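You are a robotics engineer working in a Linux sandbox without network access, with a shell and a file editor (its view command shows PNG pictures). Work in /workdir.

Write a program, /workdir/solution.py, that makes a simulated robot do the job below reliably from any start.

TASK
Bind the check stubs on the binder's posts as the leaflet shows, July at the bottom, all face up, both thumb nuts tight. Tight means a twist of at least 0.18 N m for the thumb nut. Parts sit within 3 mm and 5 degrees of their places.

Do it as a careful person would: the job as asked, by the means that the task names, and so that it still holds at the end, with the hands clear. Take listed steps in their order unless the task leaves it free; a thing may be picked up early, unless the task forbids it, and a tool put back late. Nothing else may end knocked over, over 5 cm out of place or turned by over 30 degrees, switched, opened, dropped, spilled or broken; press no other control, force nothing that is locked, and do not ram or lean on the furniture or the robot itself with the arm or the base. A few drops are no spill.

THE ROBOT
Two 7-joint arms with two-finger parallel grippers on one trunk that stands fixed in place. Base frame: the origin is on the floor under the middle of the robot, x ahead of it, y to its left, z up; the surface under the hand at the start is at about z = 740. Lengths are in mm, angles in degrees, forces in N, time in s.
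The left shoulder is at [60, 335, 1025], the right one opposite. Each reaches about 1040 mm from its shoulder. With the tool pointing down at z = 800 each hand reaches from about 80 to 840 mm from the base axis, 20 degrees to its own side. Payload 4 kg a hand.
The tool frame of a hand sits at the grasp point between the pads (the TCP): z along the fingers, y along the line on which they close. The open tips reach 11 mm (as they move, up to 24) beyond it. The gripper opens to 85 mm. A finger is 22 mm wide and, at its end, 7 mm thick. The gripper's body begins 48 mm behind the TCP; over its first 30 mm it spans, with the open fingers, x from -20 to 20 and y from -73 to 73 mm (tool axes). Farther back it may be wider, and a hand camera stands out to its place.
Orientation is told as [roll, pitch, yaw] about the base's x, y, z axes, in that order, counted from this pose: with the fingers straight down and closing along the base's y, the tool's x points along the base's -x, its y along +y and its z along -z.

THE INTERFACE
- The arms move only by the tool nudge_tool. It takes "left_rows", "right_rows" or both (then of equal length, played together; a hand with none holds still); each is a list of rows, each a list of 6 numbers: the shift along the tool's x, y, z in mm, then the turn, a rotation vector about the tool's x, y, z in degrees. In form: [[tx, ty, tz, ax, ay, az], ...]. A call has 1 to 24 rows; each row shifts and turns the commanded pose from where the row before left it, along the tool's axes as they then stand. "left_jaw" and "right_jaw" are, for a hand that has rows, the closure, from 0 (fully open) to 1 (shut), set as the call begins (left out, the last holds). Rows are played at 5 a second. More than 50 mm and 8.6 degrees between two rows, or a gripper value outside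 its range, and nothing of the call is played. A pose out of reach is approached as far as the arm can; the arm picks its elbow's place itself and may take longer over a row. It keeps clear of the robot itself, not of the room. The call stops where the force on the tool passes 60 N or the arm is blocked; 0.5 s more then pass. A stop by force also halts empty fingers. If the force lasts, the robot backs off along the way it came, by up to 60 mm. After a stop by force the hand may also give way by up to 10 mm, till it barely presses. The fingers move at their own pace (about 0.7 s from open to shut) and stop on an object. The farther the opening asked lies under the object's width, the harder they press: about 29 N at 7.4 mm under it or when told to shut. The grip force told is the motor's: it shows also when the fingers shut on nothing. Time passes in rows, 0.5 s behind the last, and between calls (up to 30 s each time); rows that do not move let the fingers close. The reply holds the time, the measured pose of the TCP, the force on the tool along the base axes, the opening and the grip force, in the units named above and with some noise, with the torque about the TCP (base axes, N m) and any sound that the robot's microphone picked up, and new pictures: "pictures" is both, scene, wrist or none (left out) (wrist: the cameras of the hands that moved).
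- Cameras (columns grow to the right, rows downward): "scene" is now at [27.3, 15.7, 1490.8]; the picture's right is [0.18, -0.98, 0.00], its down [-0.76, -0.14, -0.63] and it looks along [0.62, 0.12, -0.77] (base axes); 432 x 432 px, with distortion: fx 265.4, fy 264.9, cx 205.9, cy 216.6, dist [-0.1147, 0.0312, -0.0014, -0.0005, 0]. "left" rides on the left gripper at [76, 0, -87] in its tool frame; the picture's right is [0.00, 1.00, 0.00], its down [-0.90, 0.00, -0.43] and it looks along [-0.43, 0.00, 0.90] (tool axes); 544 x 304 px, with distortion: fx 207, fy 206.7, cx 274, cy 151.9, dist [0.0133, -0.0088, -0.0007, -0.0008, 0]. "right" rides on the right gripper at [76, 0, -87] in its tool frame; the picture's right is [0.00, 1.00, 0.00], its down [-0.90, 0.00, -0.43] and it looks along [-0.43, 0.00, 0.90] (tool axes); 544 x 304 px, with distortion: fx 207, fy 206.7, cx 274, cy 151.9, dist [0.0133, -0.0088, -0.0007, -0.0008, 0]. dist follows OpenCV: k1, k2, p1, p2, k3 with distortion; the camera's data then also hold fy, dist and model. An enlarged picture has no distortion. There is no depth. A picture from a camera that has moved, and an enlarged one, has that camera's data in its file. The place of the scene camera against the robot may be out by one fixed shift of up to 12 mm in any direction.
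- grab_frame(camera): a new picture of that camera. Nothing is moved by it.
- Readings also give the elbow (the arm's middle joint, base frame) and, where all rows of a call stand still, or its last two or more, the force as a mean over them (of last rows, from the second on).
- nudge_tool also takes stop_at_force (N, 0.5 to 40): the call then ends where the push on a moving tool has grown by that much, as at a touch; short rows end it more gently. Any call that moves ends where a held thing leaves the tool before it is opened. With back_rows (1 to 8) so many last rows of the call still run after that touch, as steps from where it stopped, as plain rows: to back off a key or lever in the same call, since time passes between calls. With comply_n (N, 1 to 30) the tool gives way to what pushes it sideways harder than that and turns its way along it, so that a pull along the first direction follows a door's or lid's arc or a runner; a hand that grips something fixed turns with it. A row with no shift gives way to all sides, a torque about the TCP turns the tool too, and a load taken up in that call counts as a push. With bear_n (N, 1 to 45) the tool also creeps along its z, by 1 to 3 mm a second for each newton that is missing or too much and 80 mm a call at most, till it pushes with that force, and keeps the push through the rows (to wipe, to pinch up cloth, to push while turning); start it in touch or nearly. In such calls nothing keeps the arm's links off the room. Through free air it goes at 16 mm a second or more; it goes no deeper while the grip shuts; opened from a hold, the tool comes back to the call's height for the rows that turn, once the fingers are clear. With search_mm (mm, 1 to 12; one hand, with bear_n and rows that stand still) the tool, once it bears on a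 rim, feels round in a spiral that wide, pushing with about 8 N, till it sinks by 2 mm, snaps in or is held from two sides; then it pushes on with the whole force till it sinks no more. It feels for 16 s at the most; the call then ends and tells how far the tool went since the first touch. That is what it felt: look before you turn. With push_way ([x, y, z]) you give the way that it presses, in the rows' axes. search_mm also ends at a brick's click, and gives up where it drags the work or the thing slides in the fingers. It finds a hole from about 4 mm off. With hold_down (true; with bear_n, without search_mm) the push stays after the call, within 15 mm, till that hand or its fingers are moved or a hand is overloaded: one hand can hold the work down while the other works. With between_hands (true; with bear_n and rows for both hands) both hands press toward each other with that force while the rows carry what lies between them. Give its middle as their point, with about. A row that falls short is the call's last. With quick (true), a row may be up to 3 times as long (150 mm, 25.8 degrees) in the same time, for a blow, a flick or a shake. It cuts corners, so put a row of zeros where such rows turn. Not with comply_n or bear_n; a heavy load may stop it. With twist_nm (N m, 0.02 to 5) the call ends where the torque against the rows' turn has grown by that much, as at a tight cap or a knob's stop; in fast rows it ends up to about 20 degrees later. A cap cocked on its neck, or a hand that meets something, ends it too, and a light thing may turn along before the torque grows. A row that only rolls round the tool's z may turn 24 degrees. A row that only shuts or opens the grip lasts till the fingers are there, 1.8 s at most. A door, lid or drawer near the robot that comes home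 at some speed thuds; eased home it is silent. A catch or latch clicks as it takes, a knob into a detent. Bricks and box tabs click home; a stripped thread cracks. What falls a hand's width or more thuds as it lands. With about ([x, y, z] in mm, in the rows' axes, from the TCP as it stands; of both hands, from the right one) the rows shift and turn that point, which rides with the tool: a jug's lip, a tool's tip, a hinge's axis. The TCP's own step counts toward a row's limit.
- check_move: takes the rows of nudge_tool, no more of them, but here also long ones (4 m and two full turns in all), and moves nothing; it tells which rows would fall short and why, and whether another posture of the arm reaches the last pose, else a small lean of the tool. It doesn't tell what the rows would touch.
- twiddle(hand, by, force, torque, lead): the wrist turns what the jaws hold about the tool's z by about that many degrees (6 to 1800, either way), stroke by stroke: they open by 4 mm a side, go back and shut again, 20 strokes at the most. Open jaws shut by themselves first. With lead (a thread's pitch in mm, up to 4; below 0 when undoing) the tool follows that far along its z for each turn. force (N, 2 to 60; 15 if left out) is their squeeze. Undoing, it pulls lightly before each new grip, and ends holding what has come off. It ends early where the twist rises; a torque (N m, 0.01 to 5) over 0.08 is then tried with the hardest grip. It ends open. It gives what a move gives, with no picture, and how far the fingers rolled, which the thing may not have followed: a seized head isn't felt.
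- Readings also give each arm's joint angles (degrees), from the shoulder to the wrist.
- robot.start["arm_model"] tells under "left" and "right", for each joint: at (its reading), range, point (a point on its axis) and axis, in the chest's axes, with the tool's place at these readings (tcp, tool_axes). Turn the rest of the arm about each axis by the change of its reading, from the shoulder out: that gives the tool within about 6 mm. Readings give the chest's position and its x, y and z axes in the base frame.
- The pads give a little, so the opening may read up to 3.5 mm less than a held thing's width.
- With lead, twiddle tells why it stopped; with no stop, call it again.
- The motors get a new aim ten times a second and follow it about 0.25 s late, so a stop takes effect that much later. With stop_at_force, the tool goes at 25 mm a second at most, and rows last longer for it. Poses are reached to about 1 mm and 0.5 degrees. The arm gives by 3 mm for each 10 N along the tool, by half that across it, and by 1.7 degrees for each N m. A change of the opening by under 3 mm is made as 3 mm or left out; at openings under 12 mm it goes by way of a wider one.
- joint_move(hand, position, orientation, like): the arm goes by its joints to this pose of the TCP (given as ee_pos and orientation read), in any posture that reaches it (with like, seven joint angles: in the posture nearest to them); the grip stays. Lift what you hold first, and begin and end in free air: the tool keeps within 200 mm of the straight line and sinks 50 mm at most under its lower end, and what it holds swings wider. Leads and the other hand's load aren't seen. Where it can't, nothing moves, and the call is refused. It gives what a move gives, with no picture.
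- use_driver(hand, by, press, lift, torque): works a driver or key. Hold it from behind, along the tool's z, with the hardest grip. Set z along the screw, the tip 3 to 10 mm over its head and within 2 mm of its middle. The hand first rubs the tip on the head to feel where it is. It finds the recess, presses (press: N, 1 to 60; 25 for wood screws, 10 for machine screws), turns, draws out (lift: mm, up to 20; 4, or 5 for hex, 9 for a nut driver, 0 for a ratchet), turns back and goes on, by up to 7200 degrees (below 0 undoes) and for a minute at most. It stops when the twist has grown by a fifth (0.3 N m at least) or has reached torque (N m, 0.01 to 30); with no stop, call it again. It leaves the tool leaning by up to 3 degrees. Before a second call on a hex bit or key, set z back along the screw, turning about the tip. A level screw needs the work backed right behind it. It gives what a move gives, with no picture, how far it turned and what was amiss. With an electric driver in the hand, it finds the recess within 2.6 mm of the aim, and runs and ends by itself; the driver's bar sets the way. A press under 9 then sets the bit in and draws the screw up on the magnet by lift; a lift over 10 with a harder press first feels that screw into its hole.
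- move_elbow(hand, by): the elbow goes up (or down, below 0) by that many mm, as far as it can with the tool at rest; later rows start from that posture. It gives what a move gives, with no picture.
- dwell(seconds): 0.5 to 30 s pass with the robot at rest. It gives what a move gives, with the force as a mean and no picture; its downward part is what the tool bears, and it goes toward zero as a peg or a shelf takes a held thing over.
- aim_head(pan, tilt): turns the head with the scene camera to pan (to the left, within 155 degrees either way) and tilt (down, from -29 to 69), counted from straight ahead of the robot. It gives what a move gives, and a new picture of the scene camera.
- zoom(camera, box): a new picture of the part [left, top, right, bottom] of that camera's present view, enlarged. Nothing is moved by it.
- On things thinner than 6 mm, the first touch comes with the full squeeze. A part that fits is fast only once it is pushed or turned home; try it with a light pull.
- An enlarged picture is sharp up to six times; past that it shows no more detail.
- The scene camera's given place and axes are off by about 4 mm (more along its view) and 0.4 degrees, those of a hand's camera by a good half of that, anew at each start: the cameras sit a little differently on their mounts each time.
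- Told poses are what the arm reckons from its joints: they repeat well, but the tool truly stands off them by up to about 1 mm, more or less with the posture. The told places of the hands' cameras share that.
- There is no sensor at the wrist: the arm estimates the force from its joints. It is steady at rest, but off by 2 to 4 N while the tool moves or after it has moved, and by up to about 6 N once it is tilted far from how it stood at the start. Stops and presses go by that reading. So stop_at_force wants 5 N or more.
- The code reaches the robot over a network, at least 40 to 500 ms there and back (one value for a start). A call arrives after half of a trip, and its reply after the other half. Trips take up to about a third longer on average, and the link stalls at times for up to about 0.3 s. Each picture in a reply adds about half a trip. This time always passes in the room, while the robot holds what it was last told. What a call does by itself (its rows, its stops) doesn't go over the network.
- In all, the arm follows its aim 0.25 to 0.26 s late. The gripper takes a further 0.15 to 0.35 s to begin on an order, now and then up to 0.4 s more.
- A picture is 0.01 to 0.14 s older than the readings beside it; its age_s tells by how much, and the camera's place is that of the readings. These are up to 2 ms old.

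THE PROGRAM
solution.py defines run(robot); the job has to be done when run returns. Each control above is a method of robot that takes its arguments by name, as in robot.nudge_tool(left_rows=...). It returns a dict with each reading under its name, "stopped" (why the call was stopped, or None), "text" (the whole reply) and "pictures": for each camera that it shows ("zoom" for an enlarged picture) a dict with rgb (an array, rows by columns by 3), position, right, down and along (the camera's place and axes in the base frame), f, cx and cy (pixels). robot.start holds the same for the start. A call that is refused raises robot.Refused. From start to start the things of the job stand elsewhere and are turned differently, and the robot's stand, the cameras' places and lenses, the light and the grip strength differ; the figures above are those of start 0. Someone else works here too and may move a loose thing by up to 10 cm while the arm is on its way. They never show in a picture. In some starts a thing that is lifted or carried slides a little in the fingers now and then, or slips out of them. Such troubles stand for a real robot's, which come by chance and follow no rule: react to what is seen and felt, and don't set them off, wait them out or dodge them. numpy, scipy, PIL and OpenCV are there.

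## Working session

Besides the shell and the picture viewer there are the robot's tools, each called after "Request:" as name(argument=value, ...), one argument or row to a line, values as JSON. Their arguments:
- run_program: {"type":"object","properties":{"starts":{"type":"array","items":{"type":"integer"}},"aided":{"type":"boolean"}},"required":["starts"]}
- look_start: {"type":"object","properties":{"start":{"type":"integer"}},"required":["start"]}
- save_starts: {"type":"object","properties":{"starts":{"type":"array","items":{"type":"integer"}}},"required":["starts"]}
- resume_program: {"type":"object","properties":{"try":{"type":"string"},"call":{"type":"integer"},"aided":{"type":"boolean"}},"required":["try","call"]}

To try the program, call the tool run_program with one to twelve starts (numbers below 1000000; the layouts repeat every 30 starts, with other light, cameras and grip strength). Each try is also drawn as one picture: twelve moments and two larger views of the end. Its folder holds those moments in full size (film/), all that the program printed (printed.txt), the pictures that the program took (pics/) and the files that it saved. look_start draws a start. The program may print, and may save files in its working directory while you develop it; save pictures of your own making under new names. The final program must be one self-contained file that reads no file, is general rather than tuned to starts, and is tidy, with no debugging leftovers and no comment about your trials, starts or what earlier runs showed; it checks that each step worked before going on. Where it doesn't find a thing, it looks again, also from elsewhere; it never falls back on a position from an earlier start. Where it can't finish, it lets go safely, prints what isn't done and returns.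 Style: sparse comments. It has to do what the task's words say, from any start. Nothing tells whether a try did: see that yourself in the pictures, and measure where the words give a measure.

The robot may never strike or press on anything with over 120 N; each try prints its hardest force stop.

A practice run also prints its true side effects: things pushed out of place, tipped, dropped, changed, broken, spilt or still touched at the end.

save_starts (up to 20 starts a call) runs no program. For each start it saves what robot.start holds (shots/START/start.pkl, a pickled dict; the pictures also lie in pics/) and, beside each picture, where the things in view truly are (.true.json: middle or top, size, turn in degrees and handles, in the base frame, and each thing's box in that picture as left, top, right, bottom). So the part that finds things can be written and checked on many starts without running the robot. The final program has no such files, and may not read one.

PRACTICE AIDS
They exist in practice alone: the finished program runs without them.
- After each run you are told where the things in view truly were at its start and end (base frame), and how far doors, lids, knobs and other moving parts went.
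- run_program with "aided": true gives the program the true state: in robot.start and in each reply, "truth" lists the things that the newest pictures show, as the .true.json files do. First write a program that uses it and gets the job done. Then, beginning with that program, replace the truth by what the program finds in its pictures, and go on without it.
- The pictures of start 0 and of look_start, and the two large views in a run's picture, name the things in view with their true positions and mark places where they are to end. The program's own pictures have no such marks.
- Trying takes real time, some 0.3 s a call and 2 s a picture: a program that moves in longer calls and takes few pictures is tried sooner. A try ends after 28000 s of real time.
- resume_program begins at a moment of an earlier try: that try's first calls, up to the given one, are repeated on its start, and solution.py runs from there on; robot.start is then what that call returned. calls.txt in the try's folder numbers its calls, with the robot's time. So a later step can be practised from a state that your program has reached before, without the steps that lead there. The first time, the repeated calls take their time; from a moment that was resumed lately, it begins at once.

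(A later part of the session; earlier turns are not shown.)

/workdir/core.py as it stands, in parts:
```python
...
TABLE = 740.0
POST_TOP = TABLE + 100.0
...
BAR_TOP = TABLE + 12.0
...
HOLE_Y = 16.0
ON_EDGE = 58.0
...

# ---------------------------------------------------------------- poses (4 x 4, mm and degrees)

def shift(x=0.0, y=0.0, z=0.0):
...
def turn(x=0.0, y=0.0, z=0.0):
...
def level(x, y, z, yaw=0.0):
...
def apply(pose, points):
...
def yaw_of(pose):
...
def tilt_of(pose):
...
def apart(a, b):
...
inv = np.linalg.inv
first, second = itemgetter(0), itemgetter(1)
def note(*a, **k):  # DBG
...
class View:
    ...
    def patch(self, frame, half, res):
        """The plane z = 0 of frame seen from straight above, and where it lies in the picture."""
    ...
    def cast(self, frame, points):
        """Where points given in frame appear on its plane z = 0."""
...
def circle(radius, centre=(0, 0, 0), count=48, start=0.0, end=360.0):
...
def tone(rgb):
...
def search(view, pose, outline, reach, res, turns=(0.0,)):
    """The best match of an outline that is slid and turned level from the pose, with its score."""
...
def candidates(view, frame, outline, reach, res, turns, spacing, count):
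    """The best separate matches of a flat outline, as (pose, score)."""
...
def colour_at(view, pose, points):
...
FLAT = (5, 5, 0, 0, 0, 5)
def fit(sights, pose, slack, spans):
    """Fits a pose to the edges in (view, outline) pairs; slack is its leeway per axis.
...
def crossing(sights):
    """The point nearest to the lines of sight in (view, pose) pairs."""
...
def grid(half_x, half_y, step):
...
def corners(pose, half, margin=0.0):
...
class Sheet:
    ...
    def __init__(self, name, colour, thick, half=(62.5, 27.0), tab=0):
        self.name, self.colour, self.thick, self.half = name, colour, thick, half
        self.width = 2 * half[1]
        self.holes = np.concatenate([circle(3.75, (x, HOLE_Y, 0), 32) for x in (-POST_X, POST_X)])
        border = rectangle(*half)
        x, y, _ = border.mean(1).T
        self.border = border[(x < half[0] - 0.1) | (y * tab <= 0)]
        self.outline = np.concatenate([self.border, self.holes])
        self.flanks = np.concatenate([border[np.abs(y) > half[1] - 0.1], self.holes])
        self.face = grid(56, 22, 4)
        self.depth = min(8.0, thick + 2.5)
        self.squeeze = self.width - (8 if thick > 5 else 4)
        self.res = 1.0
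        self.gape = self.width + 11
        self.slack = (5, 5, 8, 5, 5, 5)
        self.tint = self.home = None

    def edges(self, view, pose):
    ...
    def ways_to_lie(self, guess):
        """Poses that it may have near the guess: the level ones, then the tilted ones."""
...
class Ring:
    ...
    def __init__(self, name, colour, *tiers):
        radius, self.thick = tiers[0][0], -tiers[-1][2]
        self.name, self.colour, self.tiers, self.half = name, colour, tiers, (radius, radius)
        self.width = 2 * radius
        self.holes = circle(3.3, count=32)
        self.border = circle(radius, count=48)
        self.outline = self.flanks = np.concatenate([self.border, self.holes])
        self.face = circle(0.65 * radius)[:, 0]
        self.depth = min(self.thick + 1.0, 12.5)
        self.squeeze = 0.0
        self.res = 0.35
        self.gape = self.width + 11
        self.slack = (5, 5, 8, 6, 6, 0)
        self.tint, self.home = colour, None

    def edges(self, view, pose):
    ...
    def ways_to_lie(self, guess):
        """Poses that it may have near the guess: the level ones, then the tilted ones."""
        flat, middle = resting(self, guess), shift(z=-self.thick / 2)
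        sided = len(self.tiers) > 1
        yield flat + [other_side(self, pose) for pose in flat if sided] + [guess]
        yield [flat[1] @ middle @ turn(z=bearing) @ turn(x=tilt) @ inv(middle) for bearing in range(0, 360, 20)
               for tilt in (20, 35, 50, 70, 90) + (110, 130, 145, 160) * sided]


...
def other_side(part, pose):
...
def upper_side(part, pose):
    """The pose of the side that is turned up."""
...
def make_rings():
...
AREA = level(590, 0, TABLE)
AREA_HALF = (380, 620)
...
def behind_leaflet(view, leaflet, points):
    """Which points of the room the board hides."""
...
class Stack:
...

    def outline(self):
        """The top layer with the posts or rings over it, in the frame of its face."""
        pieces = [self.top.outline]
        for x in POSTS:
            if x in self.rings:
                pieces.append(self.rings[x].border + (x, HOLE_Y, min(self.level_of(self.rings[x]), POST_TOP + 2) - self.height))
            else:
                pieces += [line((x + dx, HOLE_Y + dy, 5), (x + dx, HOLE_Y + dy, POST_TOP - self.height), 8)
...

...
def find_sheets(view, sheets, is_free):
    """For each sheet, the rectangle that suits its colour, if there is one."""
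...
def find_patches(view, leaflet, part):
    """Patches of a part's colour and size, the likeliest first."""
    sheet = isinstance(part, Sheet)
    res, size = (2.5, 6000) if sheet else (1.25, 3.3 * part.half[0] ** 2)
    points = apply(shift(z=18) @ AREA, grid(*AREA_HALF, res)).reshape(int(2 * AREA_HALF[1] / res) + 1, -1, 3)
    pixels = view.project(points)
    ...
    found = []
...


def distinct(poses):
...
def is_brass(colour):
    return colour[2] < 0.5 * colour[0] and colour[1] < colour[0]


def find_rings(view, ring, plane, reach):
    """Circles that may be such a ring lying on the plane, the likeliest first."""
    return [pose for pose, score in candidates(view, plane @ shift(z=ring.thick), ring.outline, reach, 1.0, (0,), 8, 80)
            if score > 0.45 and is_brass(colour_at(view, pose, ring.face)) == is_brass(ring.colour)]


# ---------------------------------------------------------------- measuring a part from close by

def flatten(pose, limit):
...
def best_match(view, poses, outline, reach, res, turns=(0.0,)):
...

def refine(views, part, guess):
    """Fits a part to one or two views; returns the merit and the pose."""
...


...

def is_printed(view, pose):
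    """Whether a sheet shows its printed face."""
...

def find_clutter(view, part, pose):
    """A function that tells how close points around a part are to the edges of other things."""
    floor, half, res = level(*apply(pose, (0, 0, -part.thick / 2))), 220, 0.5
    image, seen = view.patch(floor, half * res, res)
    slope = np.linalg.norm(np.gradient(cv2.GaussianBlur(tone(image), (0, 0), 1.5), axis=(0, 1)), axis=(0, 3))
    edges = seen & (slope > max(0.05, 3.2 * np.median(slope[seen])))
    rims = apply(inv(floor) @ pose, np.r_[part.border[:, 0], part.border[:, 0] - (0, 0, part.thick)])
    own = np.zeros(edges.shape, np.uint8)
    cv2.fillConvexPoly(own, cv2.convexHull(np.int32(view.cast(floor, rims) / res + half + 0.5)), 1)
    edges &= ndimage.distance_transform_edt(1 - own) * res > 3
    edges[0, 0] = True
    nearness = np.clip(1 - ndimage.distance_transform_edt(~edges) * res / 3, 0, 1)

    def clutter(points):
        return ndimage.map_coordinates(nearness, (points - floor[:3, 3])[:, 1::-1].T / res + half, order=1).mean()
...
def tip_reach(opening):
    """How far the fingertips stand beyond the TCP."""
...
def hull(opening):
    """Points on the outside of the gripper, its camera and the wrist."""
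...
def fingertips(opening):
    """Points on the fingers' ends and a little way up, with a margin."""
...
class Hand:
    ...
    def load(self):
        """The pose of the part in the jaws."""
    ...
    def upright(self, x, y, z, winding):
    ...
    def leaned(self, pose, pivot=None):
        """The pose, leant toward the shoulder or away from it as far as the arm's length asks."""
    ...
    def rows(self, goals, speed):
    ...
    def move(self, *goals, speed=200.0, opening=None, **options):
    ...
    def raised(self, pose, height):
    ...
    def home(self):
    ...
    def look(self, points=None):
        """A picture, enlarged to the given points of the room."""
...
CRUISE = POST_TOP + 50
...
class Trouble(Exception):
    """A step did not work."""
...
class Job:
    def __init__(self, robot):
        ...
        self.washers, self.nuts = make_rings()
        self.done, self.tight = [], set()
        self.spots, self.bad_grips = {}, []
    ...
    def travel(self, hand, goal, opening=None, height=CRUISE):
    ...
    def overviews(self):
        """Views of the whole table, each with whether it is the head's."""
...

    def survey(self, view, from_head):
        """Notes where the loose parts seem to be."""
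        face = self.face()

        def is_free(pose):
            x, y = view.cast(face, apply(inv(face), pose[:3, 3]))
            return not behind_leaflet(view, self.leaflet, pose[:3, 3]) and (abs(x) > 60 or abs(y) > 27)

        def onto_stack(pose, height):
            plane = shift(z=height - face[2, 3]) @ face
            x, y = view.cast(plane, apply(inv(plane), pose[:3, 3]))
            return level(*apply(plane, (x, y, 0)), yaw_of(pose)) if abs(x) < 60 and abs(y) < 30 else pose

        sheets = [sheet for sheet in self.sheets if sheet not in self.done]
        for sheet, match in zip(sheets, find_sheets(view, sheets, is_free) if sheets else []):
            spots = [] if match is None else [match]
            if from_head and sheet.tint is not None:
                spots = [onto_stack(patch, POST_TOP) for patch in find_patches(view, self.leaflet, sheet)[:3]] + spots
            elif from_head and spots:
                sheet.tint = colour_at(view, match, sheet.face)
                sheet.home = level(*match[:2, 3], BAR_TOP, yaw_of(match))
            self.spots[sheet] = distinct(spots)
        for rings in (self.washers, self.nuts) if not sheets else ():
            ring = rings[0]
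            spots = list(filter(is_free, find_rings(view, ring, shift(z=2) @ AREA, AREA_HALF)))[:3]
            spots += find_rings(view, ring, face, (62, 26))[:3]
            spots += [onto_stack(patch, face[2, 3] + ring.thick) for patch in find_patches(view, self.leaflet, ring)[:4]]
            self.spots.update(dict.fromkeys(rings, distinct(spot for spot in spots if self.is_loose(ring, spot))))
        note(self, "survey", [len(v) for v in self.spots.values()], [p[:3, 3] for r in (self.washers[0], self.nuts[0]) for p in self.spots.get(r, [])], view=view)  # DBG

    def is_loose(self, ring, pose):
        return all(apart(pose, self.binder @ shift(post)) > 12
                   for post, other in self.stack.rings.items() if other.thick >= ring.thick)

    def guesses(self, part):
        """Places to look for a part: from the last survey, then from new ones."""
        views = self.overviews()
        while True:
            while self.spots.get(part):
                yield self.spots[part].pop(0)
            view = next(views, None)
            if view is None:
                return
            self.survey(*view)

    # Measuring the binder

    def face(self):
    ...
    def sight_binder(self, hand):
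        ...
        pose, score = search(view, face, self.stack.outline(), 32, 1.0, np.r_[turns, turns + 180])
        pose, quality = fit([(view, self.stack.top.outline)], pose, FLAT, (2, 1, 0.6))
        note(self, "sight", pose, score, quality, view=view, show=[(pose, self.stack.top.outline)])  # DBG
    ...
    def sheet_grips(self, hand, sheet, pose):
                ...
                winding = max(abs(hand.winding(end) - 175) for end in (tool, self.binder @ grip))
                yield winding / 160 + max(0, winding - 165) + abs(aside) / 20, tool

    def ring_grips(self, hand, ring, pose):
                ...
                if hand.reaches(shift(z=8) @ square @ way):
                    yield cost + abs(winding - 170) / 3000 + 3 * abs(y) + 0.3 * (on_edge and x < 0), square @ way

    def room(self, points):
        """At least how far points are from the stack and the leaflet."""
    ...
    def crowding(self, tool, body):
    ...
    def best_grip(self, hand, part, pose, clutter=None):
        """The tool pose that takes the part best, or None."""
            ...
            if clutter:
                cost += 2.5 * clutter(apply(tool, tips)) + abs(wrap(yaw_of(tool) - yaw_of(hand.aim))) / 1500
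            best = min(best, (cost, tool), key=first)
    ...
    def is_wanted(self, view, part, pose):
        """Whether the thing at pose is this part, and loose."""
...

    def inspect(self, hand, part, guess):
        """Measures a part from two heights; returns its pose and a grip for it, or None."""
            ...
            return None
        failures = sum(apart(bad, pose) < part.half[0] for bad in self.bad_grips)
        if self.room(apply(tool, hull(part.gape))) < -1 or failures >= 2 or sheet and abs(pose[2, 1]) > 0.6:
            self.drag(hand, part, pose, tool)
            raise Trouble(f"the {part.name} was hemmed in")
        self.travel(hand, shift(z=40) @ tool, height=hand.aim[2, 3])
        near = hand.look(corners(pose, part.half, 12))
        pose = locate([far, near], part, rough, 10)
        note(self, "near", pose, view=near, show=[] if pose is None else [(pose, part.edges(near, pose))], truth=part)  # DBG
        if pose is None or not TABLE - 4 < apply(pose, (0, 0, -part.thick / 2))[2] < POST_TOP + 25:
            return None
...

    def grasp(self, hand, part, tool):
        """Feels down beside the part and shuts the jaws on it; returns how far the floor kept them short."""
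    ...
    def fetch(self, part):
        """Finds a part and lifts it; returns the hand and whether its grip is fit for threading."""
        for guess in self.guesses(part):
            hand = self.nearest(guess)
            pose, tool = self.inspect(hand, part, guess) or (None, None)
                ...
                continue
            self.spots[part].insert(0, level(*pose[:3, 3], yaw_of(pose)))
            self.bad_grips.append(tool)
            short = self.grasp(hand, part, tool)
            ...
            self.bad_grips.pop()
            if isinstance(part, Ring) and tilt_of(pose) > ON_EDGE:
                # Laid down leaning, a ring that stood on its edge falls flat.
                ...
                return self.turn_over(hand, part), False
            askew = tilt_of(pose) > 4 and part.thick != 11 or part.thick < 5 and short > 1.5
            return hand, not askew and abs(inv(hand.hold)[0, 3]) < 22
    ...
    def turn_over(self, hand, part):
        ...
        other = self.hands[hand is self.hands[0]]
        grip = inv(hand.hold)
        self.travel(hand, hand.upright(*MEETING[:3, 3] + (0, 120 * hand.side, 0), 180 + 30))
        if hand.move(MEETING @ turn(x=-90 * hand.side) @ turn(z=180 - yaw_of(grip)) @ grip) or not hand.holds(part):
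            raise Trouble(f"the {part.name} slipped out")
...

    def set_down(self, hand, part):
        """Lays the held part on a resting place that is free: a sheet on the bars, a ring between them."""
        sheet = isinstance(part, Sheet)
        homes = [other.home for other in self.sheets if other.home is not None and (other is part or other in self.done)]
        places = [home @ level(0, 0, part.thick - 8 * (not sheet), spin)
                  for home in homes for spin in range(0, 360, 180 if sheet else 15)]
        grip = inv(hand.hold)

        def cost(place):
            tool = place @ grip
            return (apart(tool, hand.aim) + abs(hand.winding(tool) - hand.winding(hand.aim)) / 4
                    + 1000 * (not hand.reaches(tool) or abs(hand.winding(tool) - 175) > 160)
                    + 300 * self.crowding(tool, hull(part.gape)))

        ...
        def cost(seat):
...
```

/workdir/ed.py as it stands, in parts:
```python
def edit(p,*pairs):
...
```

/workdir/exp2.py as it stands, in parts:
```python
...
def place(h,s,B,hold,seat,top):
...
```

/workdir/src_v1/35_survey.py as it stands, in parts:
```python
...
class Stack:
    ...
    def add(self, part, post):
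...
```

View /workdir/pics/a.png

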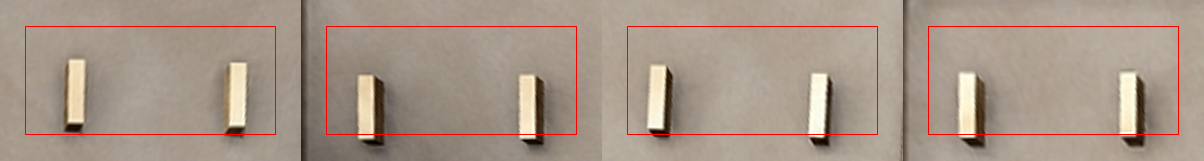

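```bash
cd /workdir && python - <<'E'
from ed import edit
edit('30_things.py',
('for tilt in (20, 35, 50, 70, 90) + (110, 130, 145, 160) * sided]','for tilt in (20, 35, 50, 70, 90) + (110, 130, 145, 160) * sided]'))
edit('35_survey.py',
('''    def outline(self):
        """The top layer with the posts or rings over it, in the frame of its face."""
        pieces = [self.top.outline]
''','''    def top_edges(self):
        """The top layer's edges, less those that rings may hide."""
        x, y, _ = self.top.outline.mean(1).T
        return self.top.outline[np.all([x == x] + [np.hypot(x - post, y - HOLE_Y) > 20 for post in self.rings], 0)]

    def outline(self):
        """The top layer with the posts or rings over it, in the frame of its face."""
        pieces = [self.top_edges()]
'''),
('''        x, y, _ = self.top.outline.mean(1).T
        return self.top.outline[np.all([x == x] + [np.hypot(x - post, y - HOLE_Y) > 20 for post in self.rings], 0)]
''','''        edges = self.top.outline
        for post in self.rings:
            edges = edges[np.linalg.norm(edges[:, 0] - (post, HOLE_Y, 0), axis=1) > 20]
        return edges
'''),
(('def find_rings','# -----------'),'''def find_rings(view, ring, plane, reach):
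    """Circles that may be such a ring lying on the plane, as (pose, score), the likeliest first."""
    found = candidates(view, plane @ shift(z=ring.thick), ring.outline, reach, 1.0, (0,), 8, 80)
    return [(pose, score) for pose, score in found
            if score > 0.45 and is_brass(colour_at(view, pose, ring.face)) == is_brass(ring.colour)]


'''),
('''    return colour[2] < 0.5 * colour[0] and colour[1] < colour[0]
''','''    red, green, blue = np.moveaxis(colour, -1, 0)
    return (blue < 0.5 * red) & (0.5 * red < green) & (green < red)
'''),
(('def refine','def is_printed'),'''def footprint(view, part, pose, half, res):
    """The picture around a part from above, what is seen of it, and each point's distance from the part."""
    plane = level(*apply(pose, (0, 0, -part.thick / 2)))
    image, seen = view.patch(plane, half * res, res)
    rims = view.cast(plane, apply(inv(plane) @ pose, part.edges(view, pose)[:, 0]))
    if isinstance(part, Sheet):
        rims = np.r_[rims, view.cast(plane, apply(inv(plane) @ pose, part.border[:, 0] - (0, 0, part.thick)))]
    outside = cv2.fillConvexPoly(np.ones(seen.shape, np.uint8), cv2.convexHull(np.int32(rims / res + half + 0.5)), 0)
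    return image, seen, ndimage.distance_transform_edt(outside) * res


def looks_like(view, ring, pose):
    """Whether the thing at pose has the ring's metal and, if on edge, its two ends."""
    image, _, distance = footprint(view, ring, pose, 50, 0.5)
    inside, around = (is_brass(image[part]).mean() for part in (distance == 0, (distance > 2) & (distance < 8)))
    note(None, "looks", inside, around)  # DBG
    if is_brass(ring.colour):
        return inside > 0.25 + around
    edges = ring.edges(view, pose)
    walls = edges[np.abs(edges[:, 1, 2] - edges[:, 0, 2]) > 0.1]
    ends = np.array_split(walls, 2) if tilt_of(pose) > ON_EDGE and len(walls) > 1 else ()
    return inside < 0.3 and all(search(view, pose, end, 0.4, ring.res)[1] > 0.55 for end in ends)


def refine(views, part, guess):
    """Fits a part to one or two views; returns the merit and the pose."""
    sheet = isinstance(part, Sheet)
    poses, turns = ((guess, guess @ turn(z=180)), (-1.5, 0, 1.5)) if sheet else ((guess,), (0,))
    sights = [(view, best_match(view, poses, part.edges(view, guess), 4 if view is views[-1] else 12, part.res, turns)[0])
              for view in views]
    start = pose = sights[-1][1]
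    if len(views) > 1 and not sheet:
        start = pose = shift(*crossing(sights) - pose[:3, 3]) @ pose
    for spans in ((4, 3, 2) if sheet else (2, 1), (1, 0.6)):
        pose, quality = fit([(view, part.edges(view, pose)) for view in views], pose, part.slack, spans)
    if abs(pose[2, 3] - start[2, 3]) > 15 or not (sheet or looks_like(views[-1], part, pose)):
        return 0.0, pose
    return quality + np.mean([search(view, pose, part.edges(view, pose), 1, part.res)[1] for view in views]), pose


def locate(views, part, guess, reach):
    """The pose of a part near the guess, or None."""
    view, turns = views[-1], np.r_[-12:13:3, 168:193:3] if isinstance(part, Sheet) else (0,)
    merit, pose = 0.0, None
    for poses in part.ways_to_lie(guess):
        rough = [search(view, way, part.edges(view, way), reach, 1.6 * part.res, turns) for way in poses]
        fits = [refine(views, part, way) for way, _ in sorted(rough, key=second)[-6:]]
        merit, pose = max(fits + [(merit, pose)], key=first)
        note(None, "locate", merit, pose, pose[2, 2])  # DBG
        if merit > part.good:
            break
    return pose if merit > part.fair else None


'''),
(('def find_clutter',None),'''def find_clutter(view, part, pose):
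    """A function that tells how close points around a part are to the edges of other things, from 0 to 1."""
    half, res = 320, 0.5
    image, seen, distance = footprint(view, part, pose, half, res)
    slope = np.linalg.norm(np.gradient(cv2.GaussianBlur(tone(image), (0, 0), 1.5), axis=(0, 1)), axis=(0, 3))
    clear = ~seen | (distance < 3) | (slope < max(0.05, 3.2 * np.median(slope[seen])))
    clear[0, 0] = False
    nearness = np.clip(1 - ndimage.distance_transform_edt(clear) * res / 3, 0, 1)
    middle = apply(pose, (0, 0, -part.thick / 2))
    find_clutter.map = nearness, image  # DBG
    return lambda points: ndimage.map_coordinates(nearness, np.moveaxis(points - middle, -1, 0)[1::-1] / res + half, order=1)


'''))
edit('30_things.py',
('''        self.slack = (5, 5, 8, 5, 5, 5)
''','''        self.slack = (5, 5, 8, 5, 5, 5)
        self.fair = self.good = 1.35
'''),
('''        self.slack = (5, 5, 8, 6, 6, 0)
''','''        self.slack = (5, 5, 8, 6, 6, 0)
        self.fair, self.good = (1.4, 1.6) if len(tiers) == 1 else (1.1, 1.5)
'''),
('''        self.tint, self.home = colour, None
''','''        self.tint = colour
'''))
edit('50_job.py',
(('    def survey(self','    def is_loose'),'''    def survey(self, view, from_head):
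        """Notes where the loose parts seem to be; returns further places worth a look for each ring."""
        face = self.face()
        homes = np.array([sheet.home[:2, 3] for sheet in self.sheets if sheet.home is not None] or [AREA[:2, 3]])

        def is_free(pose):
            x, y = view.cast(face, apply(inv(face), pose[:3, 3]))
            return not behind_leaflet(view, self.leaflet, pose[:3, 3]) and (abs(x) > 60 or abs(y) > 27)

        def onto_stack(pose, height):
            plane = shift(z=height - face[2, 3]) @ face
            x, y = view.cast(plane, apply(inv(plane), pose[:3, 3]))
            return level(*apply(plane, (x, y, 0)), yaw_of(pose)) if abs(x) < 60 and abs(y) < 30 else pose

        def is_near(pose):
            return (pose[:2, 3] > homes.min(0) - (120, 150)).all() and (pose[:2, 3] < homes.max(0) + (300, 150)).all()

        sheets, hunches = [sheet for sheet in self.sheets if sheet not in self.done], {}
        for sheet, match in zip(sheets, find_sheets(view, sheets, is_free) if sheets else []):
            spots = [] if match is None else [match]
            if from_head and sheet.tint is not None:
                spots = [onto_stack(patch, POST_TOP) for patch in find_patches(view, self.leaflet, sheet)[:3]] + spots
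            elif from_head and spots:
                sheet.tint = colour_at(view, match, sheet.face)
                sheet.home = level(*match[:2, 3], BAR_TOP, yaw_of(match))
            self.spots[sheet] = distinct(spots)
        for rings in (self.washers, self.nuts) if not sheets else ():
            ring = rings[0]
            circles = [pair for pair in find_rings(view, ring, shift(z=2) @ AREA, AREA_HALF) if is_free(pair[0])]
            circles = sorted(circles + find_rings(view, ring, face, (62, 26)), key=second, reverse=True)
            patches = [(onto_stack(patch, face[2, 3] + ring.thick), 0) for patch in find_patches(view, self.leaflet, ring)]
            found = [(pose, score) for pose, score in circles + patches if self.is_loose(ring, pose) and is_near(pose)]
            spots = distinct(pose for pose, score in found if score > 0.56)
            hunches.update(dict.fromkeys(rings, distinct(map(first, found))[len(spots):][:3]))
            self.spots.update(dict.fromkeys(rings, spots[:3]))
            note(self, "rings", [(p[:3, 3], s) for p, s in found][:4])  # DBG
        note(self, "survey", [len(v) for v in self.spots.values()], view=view)  # DBG
        return hunches

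'''),
(('    def guesses','    # Measuring the binder'),'''    def guesses(self, part):
        """Places to look for a part: from the last survey, then from new ones."""
        hunches, views = [], self.overviews()
        while True:
            while self.spots.get(part):
                yield self.spots[part].pop(0)
            yield from hunches
            view = next(views, None)
            if view is None:
                return
            hunches = self.survey(*view).get(part, [])

'''),
('pose, quality = fit([(view, self.stack.top.outline)], pose, FLAT, (2, 1, 0.6))','pose, quality = fit([(view, self.stack.top_edges())], pose, FLAT, (2, 1, 0.6))'),
('+ abs(aside) / 20, tool','+ abs(aside) / 45 + 0.4 * (abs(aside) > 20), tool'),
('cost += 2.5 * clutter(apply(tool, tips)) +','cost += 3 * clutter(apply(tool, tips)).mean() +'),
(('    def inspect','    def grasp'),'''    def is_clear(self, tool, opening):
        return self.room(apply(tool, hull(opening))) > -1

    def inspect(self, hand, part, guess):
        """Measures a part from two places; returns its pose and a grip for it, or None."""
        sheet = isinstance(part, Sheet)
        tool = self.best_grip(hand, part, guess)
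        if tool is None:
            return None
        stand = hand.raised(shift(z=110) @ tool @ shift(0 if sheet else -35), CRUISE - 10)
        if not self.is_clear(stand, 0.0):
            return None
        self.travel(hand, stand, part.gape)
        far = hand.look(corners(guess, part.half, 35))
        rough = locate([far], part, guess, 34)
        note(self, "far " + part.name, rough, view=far, show=[(guess, part.outline) if rough is None else (rough, part.edges(far, rough))])  # DBG
        if rough is None or not self.is_wanted(far, part, rough):
            return None
        pose = upper_side(part, flatten(rough, 3 if sheet else 18))
        clutter = find_clutter(far, part, pose)
        tool = self.best_grip(hand, part, pose, clutter)
        stands = [] if tool is None else [hand.leaned(shift(z=lift) @ tool) for lift in (40, 60, 80, 100, 120)]
        stand = next((stand for stand in stands if self.is_clear(shift(z=-8) @ stand, part.gape + 10)), None)
        if stand is None:
            return None
        self.travel(hand, stand, height=max(hand.aim[2, 3], CRUISE))
        near = hand.look(corners(pose, part.half, 14))
        pose = locate([far, near], part, rough, 10)
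        note(self, "near", pose, view=near, show=[] if pose is None else [(pose, part.edges(near, pose))], truth=part)  # DBG
        if pose is None or not TABLE - 3 < apply(pose, (0, 0, -part.thick / 2))[2] < POST_TOP + 25:
            return None
        pose = flatten(pose, 3 if sheet else 8)
        if sheet and not is_printed(near, pose) and not is_printed(far, pose):
            pose = other_side(part, pose)
        return pose, self.best_grip(hand, part, upper_side(part, pose), clutter)

    def drag(self, hand, part, pose, grip):
        """Slides a part to where the jaws have room for it, with the fingertips pressed on it."""
        self.travel(hand, hand.raised(hand.aim, CRUISE + 30))
        clutter = find_clutter(hand.look(), part, pose)
        rim, body, tips = apply(pose, part.border[::3, 0]), hull(part.gape + 14), fingertips(part.gape + 6)
        grip = shift(*pose[:2, 3] - grip[:2, 3]) @ grip

        def step_cost(step):
            swept = rim + np.linspace(0, 1, 30)[:, None, None] * step
            moved = shift(*step) @ grip
            return (min(3, self.crowding(moved, body) / 2) + 3 * clutter(apply(moved, tips)).mean()
                    + 12 * (clutter(swept).max(0) ** 2).mean() + max(0, min(0, self.room(rim)) - self.room(swept.reshape(-1, 3)))
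                    + np.linalg.norm(step) / 150 + max(0, 300 - pose[0, 3] - step[0]) / 10)

        def press_cost(tool):
            return self.crowding(tool, hull(0.0)) + apart(tool, pose) / 60 + abs(hand.winding(tool) - 175) / 1000

        step = min(np.concatenate([circle(length, count=36)[:, 0] for length in (15, 25, 40, 55, 75)]), key=step_cost)
        points = apply(pose, grid(0.4 * part.half[0], 0.4 * part.half[1], 0.4 * part.half[1]))
        press = min((hand.leaned(hand.upright(*point, winding) @ turn(y=pitch)) @ shift(z=-tip_reach(0.0))
                     for point in points for winding in range(25, 326, 15) for pitch in (0, -12, 12)), key=press_cost)
        note(self, "drag", pose, step, step_cost(step), press, self.is_clear(press, 0.0), view=hand.look(), show=[(shift(*step) @ pose, part.border)])  # DBG
        if self.is_clear(press, 0.0):
            self.travel(hand, hand.raised(press, CRUISE), 0.0)
            hand.move(shift(z=-15) @ press, speed=25, stop_at_force=5)
            if abs(hand.pose[2, 3] - press[2, 3]) < 12:
                hand.move(hand.leaned(shift(*step) @ hand.aim), speed=25, bear_n=4)
        self.bad_grips = []
        self.spots[part].insert(0, level(*pose[:3, 3] + 0.7 * step, yaw_of(pose)))

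'''),
('''yield cost + abs(winding - 170)''','''yield cost + abs(winding - 170)'''),
('''            self.spots[part].insert(0, level(*pose[:3, 3], yaw_of(pose)))
''','''            failures = sum(apart(bad, pose) < part.half[0] for bad in self.bad_grips)
            if failures >= 2 or not self.is_clear(tool, part.gape) or sheet and abs(pose[2, 1]) > 0.6:
                self.drag(hand, part, upper_side(part, pose), tool)
                raise Trouble(f"there was no room to take the {part.name}")
            if sheet and part.home is not None and apart(part.home, pose) < 12 and part not in self.lifted:
                part.home = level(*pose[:2, 3], BAR_TOP, yaw_of(pose))
            self.lifted.add(part)
            self.spots[part].insert(0, level(*pose[:3, 3], yaw_of(pose)))
'''),
('''        for guess in self.guesses(part):
''','''        sheet = isinstance(part, Sheet)
        for guess in self.guesses(part):
'''),
('if isinstance(part, Ring) and tilt_of(pose) > ON_EDGE:','if not sheet and tilt_of(pose) > ON_EDGE:'),
('askew = tilt_of(pose) > 4 and part.thick != 11 or part.thick < 5 and short > 1.5','askew = part.thick < 5 and short > 1.5 or tilt_of(pose) > 4 and (part.thick < 5 or not sheet)'),
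('self.done, self.tight = [], set()','self.done, self.lifted, self.tight = [], set(), set()'),
(('    def set_down','        grip = inv(hand.hold)\n\n        def cost(place)'),'''    def set_down(self, hand, part):
        """Lays the held part down: a ring between free bars, a sheet on them or, if need be, on a bundle."""
        sheet = isinstance(part, Sheet)
        places = []
        for other in self.sheets:
            free = other is part or other in self.done
            if other.home is not None and (free or sheet and min(part.thick, other.thick) > 5):
                height = part.thick + (other.thick * (not free) if sheet else -8)
                places += [shift(-6 * free) @ other.home @ level(0, 0, height, spin)
                           for spin in range(0, 360, 180 if sheet else 15)]
'''),
('''                    + 300 * self.crowding(tool, hull(part.gape)))''','''                    + 300 * self.crowding(tool, hull(part.gape)) + 40 * place[2, 3])'''))
E
python build.py; cat > t15.py <<'E'
import pickle,numpy as np,core,glob,re,sys,time
from core import *
from t10 import load
LOG=[]
core.note=lambda j,n,*v,**k: LOG.append((n,v))
W,N=make_rings()
for d in sorted(glob.glob('runs/030_*'))+['runs/029_start2','runs/029_start6']:
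    d=d[5:]; name=None; rows=[]
    for l in open(f'runs/{d}/log.txt'):
        m=re.search(r' far (\w+).* v(\d+)',l)
        if m: name,nf=m.group(1),int(m.group(2))
        m=re.search(r' near .* v(\d+)',l)
        if m and name in('washer','thumb'):
            near,pn=load(d,int(m.group(1))); far,pf=load(d,nf)
            ring=W[0] if name=='washer' else N[0]; LOG.clear()
            p=locate([far],ring,level(*pf[0][:2,3],max(pf[0][2,3],748)),34); a=LOG[-1][1][0]; LOG.clear()
            q=None if p is None else locate([far,near],ring,p,10)
            T=lambda p: '-' if p is None else round(np.degrees(np.arccos(p[2,2])))
            if p is not None: rows.append(f'{nf}{name[0]} {a:.2f} {T(p)}|{LOG[-1][1][0]:.2f} {T(q)}')
            else: rows.append(f'{nf}{name[0]} x')
    print(d,'; '.join(rows))
E
python t15.py
```

```text
030_start4 250w 1.61 10|1.64 1; 255w 1.84 8|1.65 2; 262w x; 267w x; 271w x; 273w x; 283w x; 286w 1.71 9|1.70 2; 291w x; 296w x; 299w 1.90 9|1.83 1; 306t 1.76 1|0.00 -; 310t x; 317t x; 319t x; 321t 1.35 108|0.00 -; 325t 1.75 1|1.75 1; 339t 1.17 16|0.47 -; 341t x; 344t 1.61 109|0.38 -; 347t x; 351t 1.22 87|1.40 89; 353t 1.56 10|0.00 -
030_start7 291w 1.90 7|1.83 2; 295w 1.90 9|1.83 1; 302w x; 304w x; 308w x; 310w x; 312w x; 316w x; 319w 1.89 1|1.85 0; 323w x; 325w x; 329w 1.50 86|0.65 -; 331w x; 334w x; 338w x; 340w 1.60 10|1.61 1; 351t 1.58 2|0.00 -; 355t 1.61 6|1.58 1; 362t x; 364t x; 370t x; 372t x; 374t x; 378t x; 380t x; 387t x; 390t x; 393t x; 395t x; 400t x; 403t x; 405t x; 408t 1.33 94|0.00 -; 410t x; 418t 1.16 87|0.00 -; 420t x; 422t x; 427t x; 431t x; 433t x; 437t x; 440t x; 442t 1.33 92|0.00 -; 453t x
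030_start8 167w 1.87 8|1.84 1; 172w 1.89 10|1.74 1; 185w 1.92 8|1.86 1; 193w 1.89 9|1.87 0; 200t x; 205t x; 210t 1.63 7|1.62 1; 217t x; 222t x
030_start9 137w 1.90 8|1.78 1; 141w 1.91 9|1.81 1; 148w x; 152w x; 154w x; 158w 1.73 2|1.78 2; 162w 1.67 1|1.73 1; 167w x; 169w x; 176w 1.90 9|1.83 1; 183t x; 188t 1.76 1|1.62 0; 196t x; 203t 1.16 91|0.00 -; 205t x; 207t 1.72 1|0.00 -; 214t 1.67 0|0.00 -
029_start2 117w 1.90 8|1.70 4; 124w 1.90 7|1.67 3; 130w 1.91 2|1.22 -; 133w 1.90 3|0.50 -; 136w 1.79 6|1.08 -; 145w 1.88 5|0.60 -; 148w 1.87 4|0.48 -; 151w 1.80 3|1.12 -; 160t 1.76 2|1.62 0; 167t x; 174t 1.37 14|1.39 35; 185t 1.40 170|1.41 36
029_start6 149w 1.89 8|1.75 0; 154w 1.86 9|1.80 0; 162w 1.87 9|1.83 1; 169t x; 174t x; 182t x
```

```bash
cd /workdir && wc -l src/*.py && cat src/35_survey.py
```

```text
   84 src/10_geom.py
    3 src/15_dbg.py
  265 src/20_view.py
  146 src/30_things.py
  240 src/35_survey.py
  156 src/40_hand.py
  759 src/50_job.py
 1653 total
# ---------------------------------------------------------------- finding things on the table

AREA = level(590, 0, TABLE)
AREA_HALF = (380, 620)
LEAFLET = np.array([(-210, 0, 0), (210, 0, 0), (210, 134, 265), (-210, 134, 265)], float)
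REGION = [(x, y, TABLE) for x in (190, 1000) for y in (-640, 0, 640)] + [(1000, 0, 1000)]


def find_leaflet(view):
    """The middle of the leaning board's foot, with +y toward its back."""
    outline = np.concatenate([line(a, b, 25) for a, b in zip(LEAFLET, np.roll(LEAFLET, -1, 0))])
    small = cv2.resize(view.rgb, None, fx=0.25, fy=0.25, interpolation=cv2.INTER_AREA)
    field = edge_field(small, 1.0, floor=0.1)
    places = grid(230, 330, 7) + (750, 0, TABLE)
    best = (-1.0, None)
    for yaw in range(-120, -59, 2):
        ends = view.project(apply(turn(z=yaw), outline) + places[:, None, None])
        along = ends[:, :, 1] - ends[:, :, 0]
        angle = 2 * np.arctan2(along[..., 0], -along[..., 1])
        at = (ends.mean(2) / 4 - 0.375).astype(np.float32)
        value = cv2.remap(field, at[..., 0], at[..., 1], cv2.INTER_LINEAR)
        score = (value[..., 0] * np.cos(angle) + value[..., 1] * np.sin(angle)).mean(1)
        best = max(best, (score.max(), level(*places[score.argmax()], yaw)), key=first)
    return best[1]


def behind_leaflet(view, leaflet, points):
    """Which points of the room the board hides."""
    board, pixels = view.project(apply(leaflet, LEAFLET)), view.project(points)
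    sides = np.array([(pixels - a) @ [a[1] - b[1], b[0] - a[0]] for a, b in zip(board, np.roll(board, -1, 0))])
    return (sides > 0).all(0) | (sides < 0).all(0)


def leaflet_gap(leaflet, points):
    """At least how far points are from the leaflet's stand."""
    x, y, z = apply(inv(leaflet), points).T
    return np.max([np.abs(x) - 215, z - 272, 0.41 * z - 0.91 * y, 0.97 * (y - 200) + 0.25 * z], 0)


class Stack:
    """What is on the binder: the top layer, the height of its face and the uppermost ring on each post."""

    def __init__(self, top=Base, height=BASE_TOP, rings=()):
        self.top, self.height, self.rings = top, height, dict(rings)

    def level_of(self, part):
        """The height of a part's face once it is put on."""
        return part.thick + (NUT_START if part.name == "thumb nut" else self.height)

    def plus(self, part, post):
        if post is None:
            return Stack(part, self.level_of(part))
        return Stack(self.top, self.height, {**self.rings, post: part})

    def gap(self, points):
        """At least how far points in the binder's frame are from the stack and the posts."""
        x, y, z = points.T
        posts = np.maximum(np.hypot(np.abs(x) - POST_X, y) - (13 if self.rings else 3), z - 7)
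        pile = np.max([np.abs(x) - 70, np.abs(y + HOLE_Y) - 33, z + POST_TOP - self.height], 0)
        return np.minimum(posts, pile)

    def top_edges(self):
        """The top layer's edges, less those that rings may hide."""
        edges = self.top.outline
        for post in self.rings:
            edges = edges[np.linalg.norm(edges[:, 0] - (post, HOLE_Y, 0), axis=1) > 20]
        return edges

    def outline(self):
        """The top layer with the posts or rings over it, in the frame of its face."""
        pieces = [self.top_edges()]
        for x in POSTS:
            if x in self.rings:
                pieces.append(self.rings[x].border + (x, HOLE_Y, min(self.level_of(self.rings[x]), POST_TOP + 2) - self.height))
            else:
                pieces += [line((x + dx, HOLE_Y + dy, 5), (x + dx, HOLE_Y + dy, POST_TOP - self.height), 8)
                           for dx, dy in ((2.5, 0), (-2.5, 0), (0, 2.5), (0, -2.5))]
        return np.concatenate(pieces)

    def to_face(self):
        """From the binder's frame, midway between the posts' tips, to the top layer's."""
        return shift(0, -HOLE_Y, self.height - POST_TOP)


def find_binder(view, leaflet, stack):
    """The binder's frame, or None."""
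    top, best = stack.top, (None, 0.3)
    for pose, _ in candidates(view, shift(z=stack.height - TABLE) @ AREA, top.border, AREA_HALF, 2.5,
                              np.arange(0, 180, 4), 30, 30):
        for guess in (pose, pose @ turn(z=180)):
            gap = colour_gap(colour_at(view, guess, top.face), top.colour)
            if gap < 0.45 and not behind_leaflet(view, leaflet, guess[:3, 3]):
                guess, score = search(view, guess, stack.outline(), 10, 1.25, np.arange(-6, 7, 1.5))
                best = max(best, (guess @ inv(stack.to_face()), score - 0.5 * gap), key=second)
    note(None, "binder", *best, view=view)  # DBG
    return best[0]


def find_sheets(view, sheets, is_free):
    """For each sheet, the rectangle that suits its colour, if there is one."""
    found = []
    for pose, score in candidates(view, shift(z=18) @ AREA, sheets[0].border, AREA_HALF, 2.5,
                                  np.arange(0, 180, 4), 20, 60):
        if score > 0.25 and is_free(pose):
            pose = max(pose, pose @ turn(z=180), key=lambda way: search(view, way, sheets[0].holes, 4, 1.0)[1])
            found.append((pose, score, colour_at(view, pose, sheets[0].face)))
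    cost = np.ones((len(sheets), len(found) + len(sheets)))
    for i, sheet in enumerate(sheets):
        for j, (pose, score, colour) in enumerate(found):
            cost[i, j] = 2.0 * colour_gap(colour, sheet.colour) + 1.5 * max(0.0, 0.7 - score)
    return [found[j][0] if j < len(found) else None for j in linear_sum_assignment(cost)[1]]


def find_patches(view, leaflet, part):
    """Patches of a part's colour and size, the likeliest first."""
    sheet = isinstance(part, Sheet)
    res, size = (2.5, 6000) if sheet else (1.25, 3.3 * part.half[0] ** 2)
    points = apply(shift(z=18) @ AREA, grid(*AREA_HALF, res)).reshape(int(2 * AREA_HALF[1] / res) + 1, -1, 3)
    pixels = view.project(points)
    gap = colour_gap(view.sample(pixels), part.tint) / (2.5 if is_brass(part.tint) and not sheet else 1.0)
    gap += ~view.inside(pixels) | behind_leaflet(view, leaflet, points)
    found = []
    for limit in (0.1, 0.15, 0.21):
        labels, _ = ndimage.label(ndimage.binary_opening(ndimage.binary_closing(gap < limit), iterations=2))
        shares = np.bincount(labels.ravel()) * res ** 2 / size
        for label in np.flatnonzero((shares > 0.2) & (shares < 1.9)):
            middle, (length, width), yaw = cv2.minAreaRect(points[labels == label][:, :2].astype(np.float32))
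            if max(length, width) < 2 * part.half[0] + 35:
                pose = level(*middle, TABLE + 18, yaw + 90 * (length < width))
                found.append((limit + 0.3 * abs(shares[label] - 1), pose))
    return distinct(pose for _, pose in sorted(found, key=first))


def distinct(poses):
    kept = []
    for pose in poses:
        if all(apart(pose, other) > 20 for other in kept):
            kept.append(pose)
    return kept


def is_brass(colour):
    red, green, blue = np.moveaxis(colour, -1, 0)
    return (blue < 0.5 * red) & (0.5 * red < green) & (green < red)


def find_rings(view, ring, plane, reach):
    """Circles that may be such a ring lying on the plane, as (pose, score), the likeliest first."""
    found = candidates(view, plane @ shift(z=ring.thick), ring.outline, reach, 1.0, (0,), 8, 80)
    return [(pose, score) for pose, score in found
            if score > 0.45 and is_brass(colour_at(view, pose, ring.face)) == is_brass(ring.colour)]


# ---------------------------------------------------------------- measuring a part from close by

def flatten(pose, limit):
    if tilt_of(pose) >= limit:
        return pose
    return level(*pose[:3, 3], yaw_of(pose)) @ (DOWN if pose[2, 2] < 0 else np.eye(4))


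def best_match(view, poses, outline, reach, res, turns=(0.0,)):
    return max((search(view, pose, outline, reach, res, turns) for pose in poses), key=second)


def footprint(view, part, pose, half, res):
    """The picture around a part from above, what is seen of it, and each point's distance from the part."""
    plane = level(*apply(pose, (0, 0, -part.thick / 2)))
    image, seen = view.patch(plane, half * res, res)
    rims = view.cast(plane, apply(inv(plane) @ pose, part.edges(view, pose)[:, 0]))
    if isinstance(part, Sheet):
        rims = np.r_[rims, view.cast(plane, apply(inv(plane) @ pose, part.border[:, 0] - (0, 0, part.thick)))]
    outside = cv2.fillConvexPoly(np.ones(seen.shape, np.uint8), cv2.convexHull(np.int32(rims / res + half + 0.5)), 0)
    return image, seen, ndimage.distance_transform_edt(outside) * res


def looks_like(view, ring, pose):
    """Whether the thing at pose has the ring's metal and, if on edge, its two ends."""
    image, _, distance = footprint(view, ring, pose, 50, 0.5)
    inside, around = (is_brass(image[part]).mean() for part in (distance == 0, (distance > 2) & (distance < 8)))
    note(None, "looks", inside, around)  # DBG
    if is_brass(ring.colour):
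        return inside > 0.25 + around
    edges = ring.edges(view, pose)
    walls = edges[np.abs(edges[:, 1, 2] - edges[:, 0, 2]) > 0.1]
    ends = np.array_split(walls, 2) if tilt_of(pose) > ON_EDGE and len(walls) > 1 else ()
    return inside < 0.3 and all(search(view, pose, end, 0.4, ring.res)[1] > 0.55 for end in ends)


def refine(views, part, guess):
    """Fits a part to one or two views; returns the merit and the pose."""
    sheet = isinstance(part, Sheet)
    poses, turns = ((guess, guess @ turn(z=180)), (-1.5, 0, 1.5)) if sheet else ((guess,), (0,))
    sights = [(view, best_match(view, poses, part.edges(view, guess), 4 if view is views[-1] else 12, part.res, turns)[0])
              for view in views]
    start = pose = sights[-1][1]
    if len(views) > 1 and not sheet:
        start = pose = shift(*crossing(sights) - pose[:3, 3]) @ pose
    for spans in ((4, 3, 2) if sheet else (2, 1), (1, 0.6)):
        pose, quality = fit([(view, part.edges(view, pose)) for view in views], pose, part.slack, spans)
    if abs(pose[2, 3] - start[2, 3]) > 15 or not (sheet or looks_like(views[-1], part, pose)):
        return 0.0, pose
    return quality + np.mean([search(view, pose, part.edges(view, pose), 1, part.res)[1] for view in views]), pose


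def locate(views, part, guess, reach):
    """The pose of a part near the guess, or None."""
    view, turns = views[-1], np.r_[-12:13:3, 168:193:3] if isinstance(part, Sheet) else (0,)
    merit, pose = 0.0, None
    for poses in part.ways_to_lie(guess):
        rough = [search(view, way, part.edges(view, way), reach, 1.6 * part.res, turns) for way in poses]
        fits = [refine(views, part, way) for way, _ in sorted(rough, key=second)[-6:]]
        merit, pose = max(fits + [(merit, pose)], key=first)
        note(None, "locate", merit, pose, pose[2, 2])  # DBG
        if merit > part.good:
            break
    return pose if merit > part.fair else None


def is_printed(view, pose):
    """Whether a sheet shows its printed face."""
    image = tone(view.patch(pose @ shift(0, -6), (36, 9), 0.3)[0]).mean(2)
    detail = cv2.GaussianBlur(image, (0, 0), 1.2) - cv2.GaussianBlur(image, (0, 0), 5)
    note(None, "print", np.percentile(np.abs(detail), 90))  # DBG
    return np.percentile(np.abs(detail), 90) > 0.06


def find_clutter(view, part, pose):
    """A function that tells how close points around a part are to the edges of other things, from 0 to 1."""
    half, res = 320, 0.5
    image, seen, distance = footprint(view, part, pose, half, res)
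    slope = np.linalg.norm(np.gradient(cv2.GaussianBlur(tone(image), (0, 0), 1.5), axis=(0, 1)), axis=(0, 3))
    clear = ~seen | (distance < 3) | (slope < max(0.05, 3.2 * np.median(slope[seen])))
    clear[0, 0] = False
    nearness = np.clip(1 - ndimage.distance_transform_edt(clear) * res / 3, 0, 1)
    middle = apply(pose, (0, 0, -part.thick / 2))
    find_clutter.map = nearness, image  # DBG
    return lambda points: ndimage.map_coordinates(nearness, np.moveaxis(points - middle, -1, 0)[1::-1] / res + half, order=1)
```

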